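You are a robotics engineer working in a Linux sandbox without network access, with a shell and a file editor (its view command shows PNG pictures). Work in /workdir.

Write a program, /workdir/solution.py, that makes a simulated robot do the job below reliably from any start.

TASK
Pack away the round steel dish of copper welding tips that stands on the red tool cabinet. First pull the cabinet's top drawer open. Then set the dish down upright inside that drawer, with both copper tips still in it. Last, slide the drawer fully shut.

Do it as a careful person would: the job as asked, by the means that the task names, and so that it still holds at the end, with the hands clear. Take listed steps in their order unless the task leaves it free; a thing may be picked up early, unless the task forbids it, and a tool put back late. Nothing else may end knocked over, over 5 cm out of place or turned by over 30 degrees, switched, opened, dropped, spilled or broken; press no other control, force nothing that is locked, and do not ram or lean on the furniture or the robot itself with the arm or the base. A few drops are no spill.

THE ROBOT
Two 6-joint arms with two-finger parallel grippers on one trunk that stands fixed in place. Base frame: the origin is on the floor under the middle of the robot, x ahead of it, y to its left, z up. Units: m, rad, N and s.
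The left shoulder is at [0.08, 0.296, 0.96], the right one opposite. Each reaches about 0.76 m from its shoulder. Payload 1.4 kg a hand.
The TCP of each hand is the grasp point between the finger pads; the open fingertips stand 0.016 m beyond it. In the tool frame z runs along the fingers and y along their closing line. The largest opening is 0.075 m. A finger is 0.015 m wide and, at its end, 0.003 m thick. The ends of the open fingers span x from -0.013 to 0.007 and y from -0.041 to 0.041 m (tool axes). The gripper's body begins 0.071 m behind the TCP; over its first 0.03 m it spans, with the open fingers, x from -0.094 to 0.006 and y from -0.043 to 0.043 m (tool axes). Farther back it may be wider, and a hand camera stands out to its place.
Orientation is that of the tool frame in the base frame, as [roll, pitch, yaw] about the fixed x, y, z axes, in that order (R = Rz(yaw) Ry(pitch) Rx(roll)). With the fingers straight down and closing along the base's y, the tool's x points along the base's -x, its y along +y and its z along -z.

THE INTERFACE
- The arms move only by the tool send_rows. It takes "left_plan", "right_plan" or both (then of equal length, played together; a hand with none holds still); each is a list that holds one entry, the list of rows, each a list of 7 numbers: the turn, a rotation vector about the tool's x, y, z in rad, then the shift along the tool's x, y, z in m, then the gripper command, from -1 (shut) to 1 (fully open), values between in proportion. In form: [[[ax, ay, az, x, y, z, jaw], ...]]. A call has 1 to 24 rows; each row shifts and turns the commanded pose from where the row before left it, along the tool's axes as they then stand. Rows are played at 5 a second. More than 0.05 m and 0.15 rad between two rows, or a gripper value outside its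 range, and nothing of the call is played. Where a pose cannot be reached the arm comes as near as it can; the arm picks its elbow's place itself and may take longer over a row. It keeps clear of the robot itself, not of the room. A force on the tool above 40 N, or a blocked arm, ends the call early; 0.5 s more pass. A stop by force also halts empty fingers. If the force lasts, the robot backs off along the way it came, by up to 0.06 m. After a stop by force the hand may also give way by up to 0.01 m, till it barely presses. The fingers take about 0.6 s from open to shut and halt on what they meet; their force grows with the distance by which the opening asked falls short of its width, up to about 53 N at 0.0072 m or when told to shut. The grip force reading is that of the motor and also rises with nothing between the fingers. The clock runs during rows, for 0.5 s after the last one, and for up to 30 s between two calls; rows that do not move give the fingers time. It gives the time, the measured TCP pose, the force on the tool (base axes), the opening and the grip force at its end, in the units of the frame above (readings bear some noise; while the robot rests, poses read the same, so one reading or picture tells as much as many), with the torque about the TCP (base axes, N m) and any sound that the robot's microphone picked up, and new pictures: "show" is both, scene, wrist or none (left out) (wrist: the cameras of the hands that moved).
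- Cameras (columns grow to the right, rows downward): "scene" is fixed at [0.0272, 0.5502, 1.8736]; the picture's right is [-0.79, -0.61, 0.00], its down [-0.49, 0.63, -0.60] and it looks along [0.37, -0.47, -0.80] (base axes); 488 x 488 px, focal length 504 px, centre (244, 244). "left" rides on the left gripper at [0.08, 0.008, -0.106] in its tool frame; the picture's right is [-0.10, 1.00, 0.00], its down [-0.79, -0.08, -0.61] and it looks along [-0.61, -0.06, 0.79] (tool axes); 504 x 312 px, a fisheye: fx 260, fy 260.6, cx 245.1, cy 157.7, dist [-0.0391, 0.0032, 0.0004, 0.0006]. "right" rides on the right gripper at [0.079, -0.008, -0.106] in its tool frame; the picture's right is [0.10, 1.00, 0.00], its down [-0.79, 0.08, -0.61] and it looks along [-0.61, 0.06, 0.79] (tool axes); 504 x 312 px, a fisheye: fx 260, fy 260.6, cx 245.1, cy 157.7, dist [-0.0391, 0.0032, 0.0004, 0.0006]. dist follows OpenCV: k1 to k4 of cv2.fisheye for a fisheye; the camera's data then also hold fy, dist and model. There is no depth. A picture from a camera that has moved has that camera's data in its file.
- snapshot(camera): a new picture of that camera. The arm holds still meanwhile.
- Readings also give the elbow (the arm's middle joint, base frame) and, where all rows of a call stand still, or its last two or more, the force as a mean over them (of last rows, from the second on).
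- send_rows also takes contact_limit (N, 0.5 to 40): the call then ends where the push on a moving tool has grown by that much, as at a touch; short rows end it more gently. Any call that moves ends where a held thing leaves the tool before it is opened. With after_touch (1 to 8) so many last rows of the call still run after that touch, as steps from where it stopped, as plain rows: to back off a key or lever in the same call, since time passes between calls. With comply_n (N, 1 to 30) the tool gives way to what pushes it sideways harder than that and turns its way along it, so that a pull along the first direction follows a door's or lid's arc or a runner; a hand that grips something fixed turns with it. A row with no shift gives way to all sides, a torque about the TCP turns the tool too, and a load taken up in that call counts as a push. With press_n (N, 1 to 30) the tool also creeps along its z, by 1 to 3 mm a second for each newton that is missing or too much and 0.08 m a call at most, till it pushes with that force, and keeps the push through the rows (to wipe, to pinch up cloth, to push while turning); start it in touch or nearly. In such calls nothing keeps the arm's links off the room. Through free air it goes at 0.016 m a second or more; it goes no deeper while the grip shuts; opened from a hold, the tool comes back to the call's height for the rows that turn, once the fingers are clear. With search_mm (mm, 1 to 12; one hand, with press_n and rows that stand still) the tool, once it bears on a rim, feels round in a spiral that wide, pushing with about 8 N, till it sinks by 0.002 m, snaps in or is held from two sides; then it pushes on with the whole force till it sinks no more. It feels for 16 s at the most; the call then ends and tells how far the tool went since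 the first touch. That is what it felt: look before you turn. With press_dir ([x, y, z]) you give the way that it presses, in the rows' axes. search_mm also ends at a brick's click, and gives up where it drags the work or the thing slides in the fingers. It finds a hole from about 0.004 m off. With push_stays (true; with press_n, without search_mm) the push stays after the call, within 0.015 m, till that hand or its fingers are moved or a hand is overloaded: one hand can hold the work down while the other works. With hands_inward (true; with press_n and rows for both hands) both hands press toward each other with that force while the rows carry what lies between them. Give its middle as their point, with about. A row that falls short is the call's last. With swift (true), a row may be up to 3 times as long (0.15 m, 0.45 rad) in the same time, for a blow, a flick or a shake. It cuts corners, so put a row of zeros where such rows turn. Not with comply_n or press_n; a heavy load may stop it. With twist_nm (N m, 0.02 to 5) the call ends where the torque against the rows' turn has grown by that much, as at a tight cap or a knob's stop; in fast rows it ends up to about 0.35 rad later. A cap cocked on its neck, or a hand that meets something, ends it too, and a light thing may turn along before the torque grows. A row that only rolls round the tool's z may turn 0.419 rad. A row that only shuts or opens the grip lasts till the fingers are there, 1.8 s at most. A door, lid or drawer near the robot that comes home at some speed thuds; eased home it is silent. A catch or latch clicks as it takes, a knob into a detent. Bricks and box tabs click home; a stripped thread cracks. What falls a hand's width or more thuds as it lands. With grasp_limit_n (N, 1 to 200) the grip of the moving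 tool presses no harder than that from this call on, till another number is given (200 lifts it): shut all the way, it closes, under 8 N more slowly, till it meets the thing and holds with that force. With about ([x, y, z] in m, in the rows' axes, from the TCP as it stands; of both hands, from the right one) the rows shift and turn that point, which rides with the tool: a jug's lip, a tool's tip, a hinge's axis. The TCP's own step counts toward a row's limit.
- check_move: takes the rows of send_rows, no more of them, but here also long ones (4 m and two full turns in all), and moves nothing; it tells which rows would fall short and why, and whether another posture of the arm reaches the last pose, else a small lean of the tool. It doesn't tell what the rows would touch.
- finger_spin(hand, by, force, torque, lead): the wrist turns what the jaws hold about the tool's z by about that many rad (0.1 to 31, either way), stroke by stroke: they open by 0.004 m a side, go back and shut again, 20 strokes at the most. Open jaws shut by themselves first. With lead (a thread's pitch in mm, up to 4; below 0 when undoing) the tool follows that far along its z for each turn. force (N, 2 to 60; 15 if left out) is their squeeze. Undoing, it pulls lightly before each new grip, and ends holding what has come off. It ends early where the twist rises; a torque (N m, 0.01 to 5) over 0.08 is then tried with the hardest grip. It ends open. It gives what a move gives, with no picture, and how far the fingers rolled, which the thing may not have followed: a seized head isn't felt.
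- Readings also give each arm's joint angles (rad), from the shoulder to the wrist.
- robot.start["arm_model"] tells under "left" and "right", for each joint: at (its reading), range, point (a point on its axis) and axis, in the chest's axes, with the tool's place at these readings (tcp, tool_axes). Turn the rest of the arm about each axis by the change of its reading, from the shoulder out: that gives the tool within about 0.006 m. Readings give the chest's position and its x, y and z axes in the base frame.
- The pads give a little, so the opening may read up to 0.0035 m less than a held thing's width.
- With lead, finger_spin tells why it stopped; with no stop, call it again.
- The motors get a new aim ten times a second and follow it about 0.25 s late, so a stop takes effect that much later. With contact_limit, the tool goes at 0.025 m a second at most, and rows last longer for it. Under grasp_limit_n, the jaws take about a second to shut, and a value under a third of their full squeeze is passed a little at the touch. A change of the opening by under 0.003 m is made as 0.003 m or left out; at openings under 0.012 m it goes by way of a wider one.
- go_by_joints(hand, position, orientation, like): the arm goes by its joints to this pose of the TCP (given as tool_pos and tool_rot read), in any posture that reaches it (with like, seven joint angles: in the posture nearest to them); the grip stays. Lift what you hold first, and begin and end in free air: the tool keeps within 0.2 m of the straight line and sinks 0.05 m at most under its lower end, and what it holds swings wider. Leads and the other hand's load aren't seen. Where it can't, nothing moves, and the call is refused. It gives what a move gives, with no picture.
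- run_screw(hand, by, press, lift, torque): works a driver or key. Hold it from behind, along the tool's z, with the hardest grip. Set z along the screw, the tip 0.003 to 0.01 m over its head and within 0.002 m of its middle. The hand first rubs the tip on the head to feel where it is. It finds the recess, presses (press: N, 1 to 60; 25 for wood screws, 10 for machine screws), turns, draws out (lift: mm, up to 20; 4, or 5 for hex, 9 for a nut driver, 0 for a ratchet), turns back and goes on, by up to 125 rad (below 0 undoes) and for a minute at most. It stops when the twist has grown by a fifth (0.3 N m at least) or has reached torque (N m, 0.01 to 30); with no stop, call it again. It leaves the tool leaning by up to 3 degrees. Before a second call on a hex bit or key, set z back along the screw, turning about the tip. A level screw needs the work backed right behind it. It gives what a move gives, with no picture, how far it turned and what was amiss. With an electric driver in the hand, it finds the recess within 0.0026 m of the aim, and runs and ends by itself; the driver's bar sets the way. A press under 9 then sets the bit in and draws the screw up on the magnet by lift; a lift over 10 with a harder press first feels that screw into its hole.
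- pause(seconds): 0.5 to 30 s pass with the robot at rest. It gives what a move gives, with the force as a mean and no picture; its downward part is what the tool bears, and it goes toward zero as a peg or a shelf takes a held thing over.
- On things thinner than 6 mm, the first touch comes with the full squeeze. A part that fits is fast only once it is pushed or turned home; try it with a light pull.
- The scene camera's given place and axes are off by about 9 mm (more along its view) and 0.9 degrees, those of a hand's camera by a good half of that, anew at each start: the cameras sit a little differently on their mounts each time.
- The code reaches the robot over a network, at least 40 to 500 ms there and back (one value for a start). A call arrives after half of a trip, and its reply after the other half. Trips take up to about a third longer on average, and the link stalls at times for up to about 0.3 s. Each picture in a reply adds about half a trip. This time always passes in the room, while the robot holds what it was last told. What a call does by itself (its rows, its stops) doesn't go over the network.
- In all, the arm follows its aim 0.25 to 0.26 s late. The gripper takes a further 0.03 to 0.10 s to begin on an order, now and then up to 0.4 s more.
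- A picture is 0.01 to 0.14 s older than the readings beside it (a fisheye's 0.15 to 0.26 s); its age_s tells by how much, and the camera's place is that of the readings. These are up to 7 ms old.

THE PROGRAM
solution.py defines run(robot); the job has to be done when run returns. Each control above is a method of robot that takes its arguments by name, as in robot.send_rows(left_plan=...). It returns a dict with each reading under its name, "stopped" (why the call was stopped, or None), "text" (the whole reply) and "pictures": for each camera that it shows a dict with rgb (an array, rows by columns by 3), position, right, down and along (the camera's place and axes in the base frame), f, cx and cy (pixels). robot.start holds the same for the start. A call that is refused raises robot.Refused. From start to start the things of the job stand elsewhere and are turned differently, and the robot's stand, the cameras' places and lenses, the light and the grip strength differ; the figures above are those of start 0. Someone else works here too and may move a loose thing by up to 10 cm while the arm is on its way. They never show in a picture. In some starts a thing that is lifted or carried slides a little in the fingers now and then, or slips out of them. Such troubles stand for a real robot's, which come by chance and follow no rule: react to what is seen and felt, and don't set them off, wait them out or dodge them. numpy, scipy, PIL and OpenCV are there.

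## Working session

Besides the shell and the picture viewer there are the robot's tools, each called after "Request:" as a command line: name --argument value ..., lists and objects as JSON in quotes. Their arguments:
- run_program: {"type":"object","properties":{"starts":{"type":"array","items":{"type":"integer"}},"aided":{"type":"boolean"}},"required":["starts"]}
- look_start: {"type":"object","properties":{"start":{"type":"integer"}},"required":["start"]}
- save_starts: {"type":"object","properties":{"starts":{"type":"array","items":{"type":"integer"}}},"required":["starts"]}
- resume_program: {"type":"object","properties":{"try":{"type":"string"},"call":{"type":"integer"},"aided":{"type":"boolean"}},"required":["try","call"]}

Start 0 reads:
time: 0.0
left_tool_pos: [0.2953, 0.2444, 0.889]
left_tool_rot: [-3.136, -0.016, 3.138]
left_contact_force: [0.2, 0.7, 0.3]
left_moment: [0.02, -0.01, 0.02]
left_width: 0.0749
left_gripper_force: 0.0
left_joint angles: [0.192, 0.129, 0.0, 2.061, 0.967, 1.562, 0.188]
left_elbow: [0.1131, 0.29, 1.222]
right_tool_pos: [0.3978, -0.2996, 0.8845]
right_tool_rot: [3.134, 0.004, -3.136]
right_contact_force: [0.2, 0.5, 0.1]
right_moment: [-0.01, -0.03, -0.01]
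right_width: 0.0749
right_gripper_force: 0.1
right_joint angles: [0.0, 0.466, 0.0, 1.628, 1.044, 1.564, -0.005]
right_elbow: [0.1989, -0.3, 1.196]
chest position: [0.0002, 0.0001, 0.9599]
chest axes: [[1.0, 0.0, 0.0], [0.0, 1.0, 0.0], [0.0, 0.0, 1.0]]
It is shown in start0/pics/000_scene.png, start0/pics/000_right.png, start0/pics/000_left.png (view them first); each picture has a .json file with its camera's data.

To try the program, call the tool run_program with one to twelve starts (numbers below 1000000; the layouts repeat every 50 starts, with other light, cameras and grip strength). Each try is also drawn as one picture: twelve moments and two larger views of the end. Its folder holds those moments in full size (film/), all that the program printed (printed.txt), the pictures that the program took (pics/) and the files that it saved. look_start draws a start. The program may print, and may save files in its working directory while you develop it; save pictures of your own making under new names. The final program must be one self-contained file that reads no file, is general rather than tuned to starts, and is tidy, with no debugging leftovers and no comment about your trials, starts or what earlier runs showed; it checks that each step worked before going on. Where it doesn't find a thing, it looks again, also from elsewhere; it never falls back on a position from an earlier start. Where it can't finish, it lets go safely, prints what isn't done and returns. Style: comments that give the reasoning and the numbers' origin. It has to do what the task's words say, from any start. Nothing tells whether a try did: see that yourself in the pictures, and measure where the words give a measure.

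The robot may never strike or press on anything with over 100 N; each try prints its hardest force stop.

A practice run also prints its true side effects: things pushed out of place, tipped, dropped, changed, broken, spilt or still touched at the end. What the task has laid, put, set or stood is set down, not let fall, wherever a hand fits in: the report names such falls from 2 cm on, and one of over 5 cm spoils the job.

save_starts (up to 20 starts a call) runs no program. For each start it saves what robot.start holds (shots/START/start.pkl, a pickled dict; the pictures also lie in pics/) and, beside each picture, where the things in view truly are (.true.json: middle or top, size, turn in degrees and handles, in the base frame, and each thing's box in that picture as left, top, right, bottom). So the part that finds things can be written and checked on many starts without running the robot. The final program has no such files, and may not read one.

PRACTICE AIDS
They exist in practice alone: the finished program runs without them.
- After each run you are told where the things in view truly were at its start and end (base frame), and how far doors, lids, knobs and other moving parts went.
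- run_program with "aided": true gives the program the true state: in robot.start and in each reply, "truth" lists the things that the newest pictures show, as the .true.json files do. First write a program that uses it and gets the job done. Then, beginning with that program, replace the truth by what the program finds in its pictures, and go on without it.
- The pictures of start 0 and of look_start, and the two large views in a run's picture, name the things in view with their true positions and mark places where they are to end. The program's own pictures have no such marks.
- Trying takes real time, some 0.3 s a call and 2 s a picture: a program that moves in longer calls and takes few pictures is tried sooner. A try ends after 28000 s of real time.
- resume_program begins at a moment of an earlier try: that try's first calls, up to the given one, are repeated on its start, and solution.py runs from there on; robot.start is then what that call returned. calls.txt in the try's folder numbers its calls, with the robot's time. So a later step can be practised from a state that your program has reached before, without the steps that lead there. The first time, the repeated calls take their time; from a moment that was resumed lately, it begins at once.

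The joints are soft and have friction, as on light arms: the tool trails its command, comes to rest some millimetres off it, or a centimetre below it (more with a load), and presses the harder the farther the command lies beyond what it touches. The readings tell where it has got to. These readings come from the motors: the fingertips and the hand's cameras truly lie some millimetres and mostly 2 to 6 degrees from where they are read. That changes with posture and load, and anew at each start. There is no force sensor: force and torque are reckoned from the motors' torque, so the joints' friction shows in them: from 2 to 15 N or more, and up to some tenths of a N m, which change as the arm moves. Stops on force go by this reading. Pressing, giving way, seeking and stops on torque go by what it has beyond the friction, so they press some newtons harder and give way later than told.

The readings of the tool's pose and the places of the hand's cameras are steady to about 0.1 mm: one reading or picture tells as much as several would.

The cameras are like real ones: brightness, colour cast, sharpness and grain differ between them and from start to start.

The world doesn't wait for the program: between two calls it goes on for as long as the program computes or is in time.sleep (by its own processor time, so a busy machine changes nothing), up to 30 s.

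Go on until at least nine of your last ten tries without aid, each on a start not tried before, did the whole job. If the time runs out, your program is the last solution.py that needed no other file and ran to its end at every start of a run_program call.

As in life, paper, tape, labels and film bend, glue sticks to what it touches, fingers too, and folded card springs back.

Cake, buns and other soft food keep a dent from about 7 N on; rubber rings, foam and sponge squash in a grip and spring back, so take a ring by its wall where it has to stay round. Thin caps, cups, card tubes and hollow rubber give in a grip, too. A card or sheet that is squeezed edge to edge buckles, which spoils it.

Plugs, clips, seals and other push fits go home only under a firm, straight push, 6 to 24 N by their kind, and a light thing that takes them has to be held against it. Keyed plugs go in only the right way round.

```bash
cd /workdir; ls -laR . | head -50; for f in start0/pics/*.json; do echo $f; cat $f; echo; done; nproc; python3 -V; pip list 2>/dev/null
```

```text
.:
total 16
drwxr-xr-x  4 agent agent 4096 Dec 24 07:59 .
drwxr-xr-x 22 root  root  4096 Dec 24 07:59 ..
drwxr-xr-x  2 agent agent 4096 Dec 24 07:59 pics
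drwxr-xr-x  3 agent agent 4096 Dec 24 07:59 start0

./pics:
total 8
drwxr-xr-x 2 agent agent 4096 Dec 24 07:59 .
drwxr-xr-x 4 agent agent 4096 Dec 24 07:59 ..

./start0:
total 12
drwxr-xr-x 3 agent agent 4096 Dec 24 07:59 .
drwxr-xr-x 4 agent agent 4096 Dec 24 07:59 ..
drwxr-xr-x 2 agent agent 4096 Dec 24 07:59 pics

./start0/pics:
total 808
drwxr-xr-x 2 agent agent   4096 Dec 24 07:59 .
drwxr-xr-x 3 agent agent   4096 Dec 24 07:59 ..
-rw-r--r-- 1 agent agent    274 Jan  1  1970 000_left.json
-rw-r--r-- 1 agent agent 201638 Jan  1  1970 000_left.png
-rw-r--r-- 1 agent agent    274 Jan  1  1970 000_right.json
-rw-r--r-- 1 agent agent 234137 Jan  1  1970 000_right.png
-rw-r--r-- 1 agent agent    198 Jan  1  1970 000_scene.json
-rw-r--r-- 1 agent agent 362863 Jan  1  1970 000_scene.png
start0/pics/000_left.json
{"position": [0.2177, 0.254, 0.9961], "right": [0.1014, 0.9948, -0.0072], "down": [0.7957, -0.0768, 0.601], "along": [0.5972, -0.0667, -0.7993], "f": 260.0, "cx": 245.1, "cy": 157.7, "fy": 260.6, "dist": [-0.0391, 0.0032, 0.0004, 0.0006], "model": "fisheye", "age_s": 0.159}
start0/pics/000_right.json
{"position": [0.3177, -0.3091, 0.9903], "right": [-0.1022, 0.9947, 0.0058], "down": [0.7838, 0.077, 0.6161], "along": [0.6125, 0.0675, -0.7876], "f": 260.0, "cx": 245.1, "cy": 157.7, "fy": 260.6, "dist": [-0.0391, 0.0032, 0.0004, 0.0006], "model": "fisheye", "age_s": 0.193}
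start0/pics/000_scene.json
{"position": [0.0272, 0.5502, 1.8736], "right": [-0.7888, -0.6147, 0.0], "down": [-0.4911, 0.6302, -0.6013], "along": [0.3696, -0.4743, -0.799], "f": 503.8, "cx": 244.0, "cy": 244.0, "age_s": 0.029}
2
Python 3.13.15
```

View /workdir/start0/pics/000_scene.png

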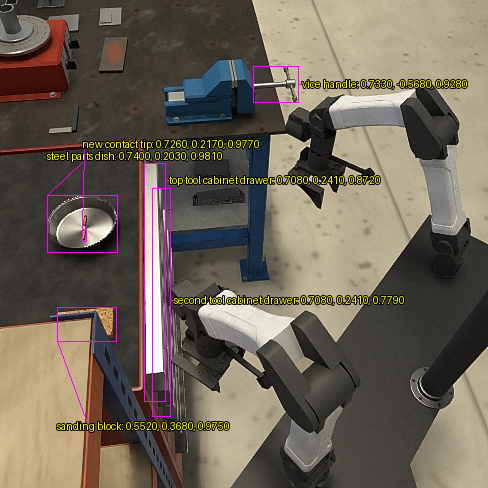

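View /workdir/start0/pics/000_right.png

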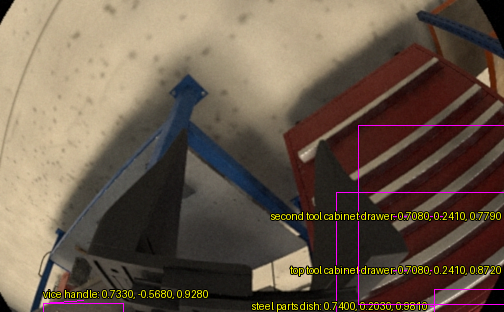

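View /workdir/start0/pics/000_left.png

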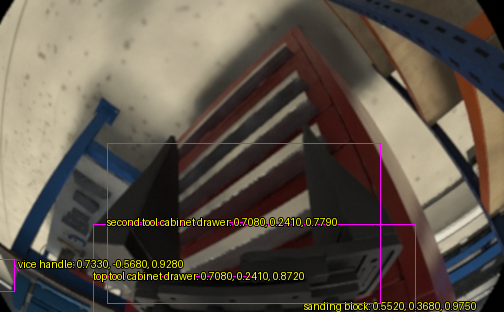

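Request:
save_starts --starts '[0,1,2,3,4,5,6,7,8,9,10,11,12,13,14,15,16,17,18,19]'

```text
shots/0: start.pkl, pics/000_scene.true.json, pics/000_right.true.json, pics/000_left.true.json
shots/1: start.pkl, pics/000_scene.true.json, pics/000_right.true.json, pics/000_left.true.json
shots/2: start.pkl, pics/000_scene.true.json, pics/000_right.true.json, pics/000_left.true.json
shots/3: start.pkl, pics/000_scene.true.json, pics/000_right.true.json, pics/000_left.true.json
shots/4: start.pkl, pics/000_scene.true.json, pics/000_right.true.json, pics/000_left.true.json
shots/5: start.pkl, pics/000_scene.true.json, pics/000_right.true.json, pics/000_left.true.json
shots/6: start.pkl, pics/000_scene.true.json, pics/000_right.true.json, pics/000_left.true.json
shots/7: start.pkl, pics/000_scene.true.json, pics/000_right.true.json, pics/000_left.true.json
shots/8: start.pkl, pics/000_scene.true.json, pics/000_right.true.json, pics/000_left.true.json
shots/9: start.pkl, pics/000_scene.true.json, pics/000_right.true.json, pics/000_left.true.json
shots/10: start.pkl, pics/000_scene.true.json, pics/000_right.true.json, pics/000_left.true.json
shots/11: start.pkl, pics/000_scene.true.json, pics/000_right.true.json, pics/000_left.true.json
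shots/12: start.pkl, pics/000_scene.true.json, pics/000_right.true.json, pics/000_left.true.json
shots/13: start.pkl, pics/000_scene.true.json, pics/000_right.true.json, pics/000_left.true.json
shots/14: start.pkl, pics/000_scene.true.json, pics/000_right.true.json, pics/000_left.true.json
shots/15: start.pkl, pics/000_scene.true.json, pics/000_right.true.json, pics/000_left.true.json
shots/16: start.pkl, pics/000_scene.true.json, pics/000_right.true.json, pics/000_left.true.json
shots/17: start.pkl, pics/000_scene.true.json, pics/000_right.true.json, pics/000_left.true.json
shots/18: start.pkl, pics/000_scene.true.json, pics/000_right.true.json, pics/000_left.true.json
shots/19: start.pkl, pics/000_scene.true.json, pics/000_right.true.json, pics/000_left.true.json
```

Request:
look_start --start 1

```text
time: 0.0
left_tool_pos: [0.3969, 0.2996, 0.886]
left_tool_rot: [3.135, 0.002, 3.133]
left_contact_force: [-0.3, 0.8, -1.1]
left_moment: [0.03, -0.02, -0.03]
left_width: 0.075
left_gripper_force: 0.0
left_joint angles: [0.005, 0.464, 0.0, 1.627, 1.049, 1.578, -0.005]
left_elbow: [0.1981, 0.299, 1.1962]
right_tool_pos: [0.3975, -0.3007, 0.8846]
right_tool_rot: [3.136, 0.002, -3.14]
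right_contact_force: [-0.4, -0.6, -0.1]
right_moment: [-0.02, 0.01, 0.02]
right_width: 0.075
right_gripper_force: 0.0
right_joint angles: [-0.003, 0.468, 0.0, 1.628, 1.045, 1.566, -0.005]
right_elbow: [0.199, -0.3001, 1.1961]
chest position: [-0.0001, -0.0002, 0.96]
chest axes: [[1.0, 0.0, 0.0], [0.0, 1.0, 0.0], [0.0, 0.0, 1.0]]
pictures: runs/002_start1/pics/000_scene.png, runs/002_start1/pics/000_right.png, runs/002_start1/pics/000_left.png
```

```bash
cd /workdir; ls shots/0 shots/0/pics; cat shots/0/pics/000_scene.true.json; echo; cat shots/1/pics/000_scene.true.json; python3 -c "
import pickle
d=pickle.load(open('shots/0/start.pkl','rb'))
for k,v in d.items():
    if k=='pictures':
        for c,p in v.items(): print(c,{a:(b if a!='rgb' else b.shape) for a,b in p.items()})
    else: print(k,repr(v))
import cv2,scipy,numpy;print(cv2.__version__,scipy.__version__,numpy.__version__)
"; python3 -c "import matplotlib"; python3 -c "import mujoco"; python3 -c "import torch"; python3 -c "import sklearn"; free -g
```

```text
shots/0:
pics
start.pkl

shots/0/pics:
000_left.json
000_left.png
000_left.true.json
000_right.json
000_right.png
000_right.true.json
000_scene.json
000_scene.png
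000_scene.true.json
{"time_s": 0.0, "things": [{"name": "top tool cabinet drawer", "centre": [0.708, 0.241, 0.872], "handles": [[0.593, 0.126, 0.912]], "moves": "slides", "axis": [-0.71, -0.71, 0.0], "now": 0.0, "shut_open": [0.0, 0.375], "box": [144, 163, 165, 401]}, {"name": "steel parts dish", "centre": [0.74, 0.203, 0.981], "size": [0.15, 0.146, 0.042], "yaw": -45.0, "tilt": 0, "foot_top_z": [0.96, 1.002], "box": [47, 195, 117, 252]}, {"name": "sanding block", "centre": [0.552, 0.368, 0.975], "size": [0.11, 0.062, 0.03], "yaw": 45.0, "tilt": 0, "foot_top_z": [0.96, 0.99], "box": [57, 307, 116, 341]}, {"name": "second tool cabinet drawer", "centre": [0.708, 0.241, 0.779], "handles": [[0.593, 0.126, 0.819]], "moves": "slides", "axis": [-0.71, -0.71, 0.0], "now": 0.0, "shut_open": [0.0, 0.375], "box": [152, 188, 170, 416]}, {"name": "vice handle", "centre": [0.733, -0.568, 0.928], "handles": [[0.753, -0.619, 0.928]], "moves": "turns", "axis": [-0.71, -0.71, 0.0], "pivot": [0.798, -0.503, 0.928], "now": 0.0, "shut_open": [0.0, 8640.0], "box": [253, 66, 298, 102]}, {"name": "new contact tip", "centre": [0.726, 0.217, 0.977], "size": [0.028, 0.008, 0.007], "yaw": -45.0, "tilt": 0, "foot_top_z": [0.974, 0.981], "box": [82, 229, 86, 241]}]}
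{"time_s": 0.0, "things": [{"name": "top tool cabinet drawer", "centre": [0.821, -0.13, 0.872], "handles": [[0.658, -0.13, 0.912]], "moves": "slides", "axis": [-1.0, 0.0, 0.0], "now": 0.0, "shut_open": [0.0, 0.375], "box": [79, 233, 170, 468]}, {"name": "steel parts dish", "centre": [0.814, -0.18, 0.981], "size": [0.15, 0.146, 0.042], "yaw": -90.0, "tilt": 0, "foot_top_z": [0.96, 1.002], "box": [37, 248, 108, 299]}, {"name": "vice jaw", "centre": [0.441, -0.72, 0.912], "moves": "slides", "axis": [-1.0, 0.0, 0.0], "now": 0.0, "shut_open": [0.0, 0.096], "box": [200, 156, 287, 209]}, {"name": "new contact tip", "centre": [0.814, -0.2, 0.977], "size": [0.028, 0.008, 0.007], "yaw": -90.0, "tilt": 0, "foot_top_z": [0.974, 0.981], "box": [74, 267, 81, 277]}, {"name": "vice handle", "centre": [0.267, -0.72, 0.928], "handles": [[0.245, -0.77, 0.928]], "moves": "turns", "axis": [-1.0, 0.0, 0.0], "pivot": [0.359, -0.72, 0.928], "now": 0.0, "shut_open": [0.0, 8640.0], "box": [318, 182, 333, 202]}, {"name": "new contact tip", "centre": [0.814, -0.16, 0.977], "size": [0.028, 0.008, 0.007], "yaw": -90.0, "tilt": 0, "foot_top_z": [0.974, 0.981], "box": [68, 279, 75, 289]}]}stopped None
text 'time: 0.0\nleft_tool_pos: [0.2953, 0.2444, 0.889]\nleft_tool_rot: [-3.136, -0.016, 3.138]\nleft_contact_force: [0.2, 0.7, 0.3]\nleft_moment: [0.02, -0.01, 0.02]\nleft_width: 0.0749\nleft_gripper_force: 0.0\nleft_joint angles: [0.192, 0.129, 0.0, 2.061, 0.967, 1.562, 0.188]\nleft_elbow: [0.1131, 0.29, 1.222]\nright_tool_pos: [0.3978, -0.2996, 0.8845]\nright_tool_rot: [3.134, 0.004, -3.136]\nright_contact_force: [0.2, 0.5, 0.1]\nright_moment: [-0.01, -0.03, -0.01]\nright_width: 0.0749\nright_gripper_force: 0.1\nright_joint angles: [0.0, 0.466, 0.0, 1.628, 1.044, 1.564, -0.005]\nright_elbow: [0.1989, -0.3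, 1.196]\nchest position: [0.0002, 0.0001, 0.9599]\nchest axes: [[1.0, 0.0, 0.0], [0.0, 1.0, 0.0], [0.0, 0.0, 1.0]]'
time 0.0
left_tool_pos [0.2953, 0.2444, 0.889]
left_tool_rot [-3.136, -0.016, 3.138]
left_contact_force [0.2, 0.7, 0.3]
left_moment [0.02, -0.01, 0.02]
left_width 0.0749
left_gripper_force 0.0
left_joint angles [0.192, 0.129, 0.0, 2.061, 0.967, 1.562, 0.188]
left_elbow [0.1131, 0.29, 1.222]
right_tool_pos [0.3978, -0.2996, 0.8845]
right_tool_rot [3.134, 0.004, -3.136]
right_contact_force [0.2, 0.5, 0.1]
right_moment [-0.01, -0.03, -0.01]
right_width 0.0749
right_gripper_force 0.1
right_joint angles [0.0, 0.466, 0.0, 1.628, 1.044, 1.564, -0.005]
right_elbow [0.1989, -0.3, 1.196]
chest position [0.0002, 0.0001, 0.9599]
chest axes [[1.0, 0.0, 0.0], [0.0, 1.0, 0.0], [0.0, 0.0, 1.0]]
scene {'position': array([0.0272, 0.5502, 1.8736]), 'right': array([-0.7888, -0.6147,  0.    ]), 'down': array([-0.4911,  0.6302, -0.6013]), 'along': array([ 0.3696, -0.4743, -0.799 ]), 'f': 503.8, 'cx': 244.0, 'cy': 244.0, 'age_s': 0.029, 'rgb': (488, 488, 3)}
right {'position': array([ 0.3177, -0.3091,  0.9903]), 'right': array([-0.1022,  0.9947,  0.0058]), 'down': array([0.7838, 0.077 , 0.6161]), 'along': array([ 0.6125,  0.0675, -0.7876]), 'f': 260.0, 'cx': 245.1, 'cy': 157.7, 'fy': 260.6, 'dist': array([-0.0391,  0.0032,  0.0004,  0.0006]), 'model': 'fisheye', 'age_s': 0.193, 'rgb': (312, 504, 3)}
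left {'position': array([0.2177, 0.254 , 0.9961]), 'right': array([ 0.1014,  0.9948, -0.0072]), 'down': array([ 0.7957, -0.0768,  0.601 ]), 'along': array([ 0.5972, -0.0667, -0.7993]), 'f': 260.0, 'cx': 245.1, 'cy': 157.7, 'fy': 260.6, 'dist': array([-0.0391,  0.0032,  0.0004,  0.0006]), 'model': 'fisheye', 'age_s': 0.159, 'rgb': (312, 504, 3)}
arm_model {'left': {'at': [0.19181, 0.12846, 0.0, 2.06088, 0.96674, 1.56224, 0.18832], 'range': [[-2.58309, 3.01942], [-1.53589, 2.05949], [0.0, 0.0], [0.03491, 3.05433], [-1.53589, 1.53589], [0.03491, 3.10669], [-2.05949, 2.05949]], 'point': [[0.06, 0.3, -0.0409], [0.0796, 0.2962, 0.0], [0.0796, 0.2962, 0.0], [0.1128, 0.2897, 0.2618], [0.3429, 0.245, 0.1686], [0.3806, 0.2377, 0.094], [0.3413, 0.2451, 0.0593]], 'axis': [[0.0, 0.0, -1.0], [0.1906, 0.9817, 0.0], [0.0, 0.0, 0.0], [0.1906, 0.9817, 0.0], [0.1906, 0.9817, 0.0], [0.9816, -0.1906, -0.0147], [0.016, 0.0056, 0.9999]], 'slides': [False, False, False, False, False, False, False], 'tcp': [0.2952, 0.2445, -0.0709], 'tool_axes': [[-0.9999, 0.0034, 0.016], [0.0033, 1.0, -0.0056], [-0.016, -0.0056, -0.9999]]}, 'right': {'at': [-0.00035, 0.46653, 0.0, 1.62892, 1.04301, 1.56451, -0.00541], 'range': [[-2.58309, 3.01942], [-1.53589, 2.05949], [0.0, 0.0], [0.03491, 3.05433], [-1.53589, 1.53589], [0.03491, 3.10669], [-2.05949, 2.05949]], 'point': [[0.06, -0.3, -0.0409], [0.08, -0.3, 0.0], [0.08, -0.3, 0.0], [0.1987, -0.3, 0.2358], [0.4408, -0.3001, 0.165], [0.4806, -0.3002, 0.0911], [0.4412, -0.2999, 0.0557]], 'axis': [[0.0, 0.0, 1.0], [0.0004, 1.0, 0.0], [0.0, 0.0, 0.0], [0.0004, 1.0, 0.0], [0.0004, 1.0, 0.0], [-1.0, 0.0004, -0.0032], [0.0032, 0.0063, -1.0]], 'slides': [False, False, False, False, False, False, False], 'tcp': [0.3976, -0.2993, -0.0754], 'tool_axes': [[-1.0, -0.005, -0.0032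], [-0.0051, 1.0, 0.0063], [0.0032, 0.0063, -1.0]]}}
4.12.0 1.16.1 2.3.5
               total        used        free      shared  buff/cache   available
Mem:               3           0           3           0           0           3
Swap:              0           0           0Traceback (most recent call last):
  File "<string>", line 1, in <module>
    import matplotlib
ModuleNotFoundError: No module named 'matplotlib'
Traceback (most recent call last):
  File "<string>", line 1, in <module>
    import torch
ModuleNotFoundError: No module named 'torch'
Traceback (most recent call last):
  File "<string>", line 1, in <module>
    import sklearn
ModuleNotFoundError: No module named 'sklearn'
```

```bash
cd /workdir; python3 -c "
import pickle,cv2,numpy as np
for b in range(2):
    ims=[]
    for s in range(b*12,b*12+12):
        if s<20:
            im=pickle.load(open(f'shots/{s}/start.pkl','rb'))['pictures']['scene']['rgb'][:,:,::-1].copy()
            im=cv2.resize(im,(488,488))
            cv2.putText(im,str(s),(5,25),0,0.9,(0,255,255),2)
        else: im=np.zeros((488,488,3),np.uint8)
        ims.append(im)
    cv2.imwrite(f'pics/m{b}.png',np.vstack([np.hstack(ims[i*4:i*4+4]) for i in range(3)]))
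"
```

```text
(no output)
```

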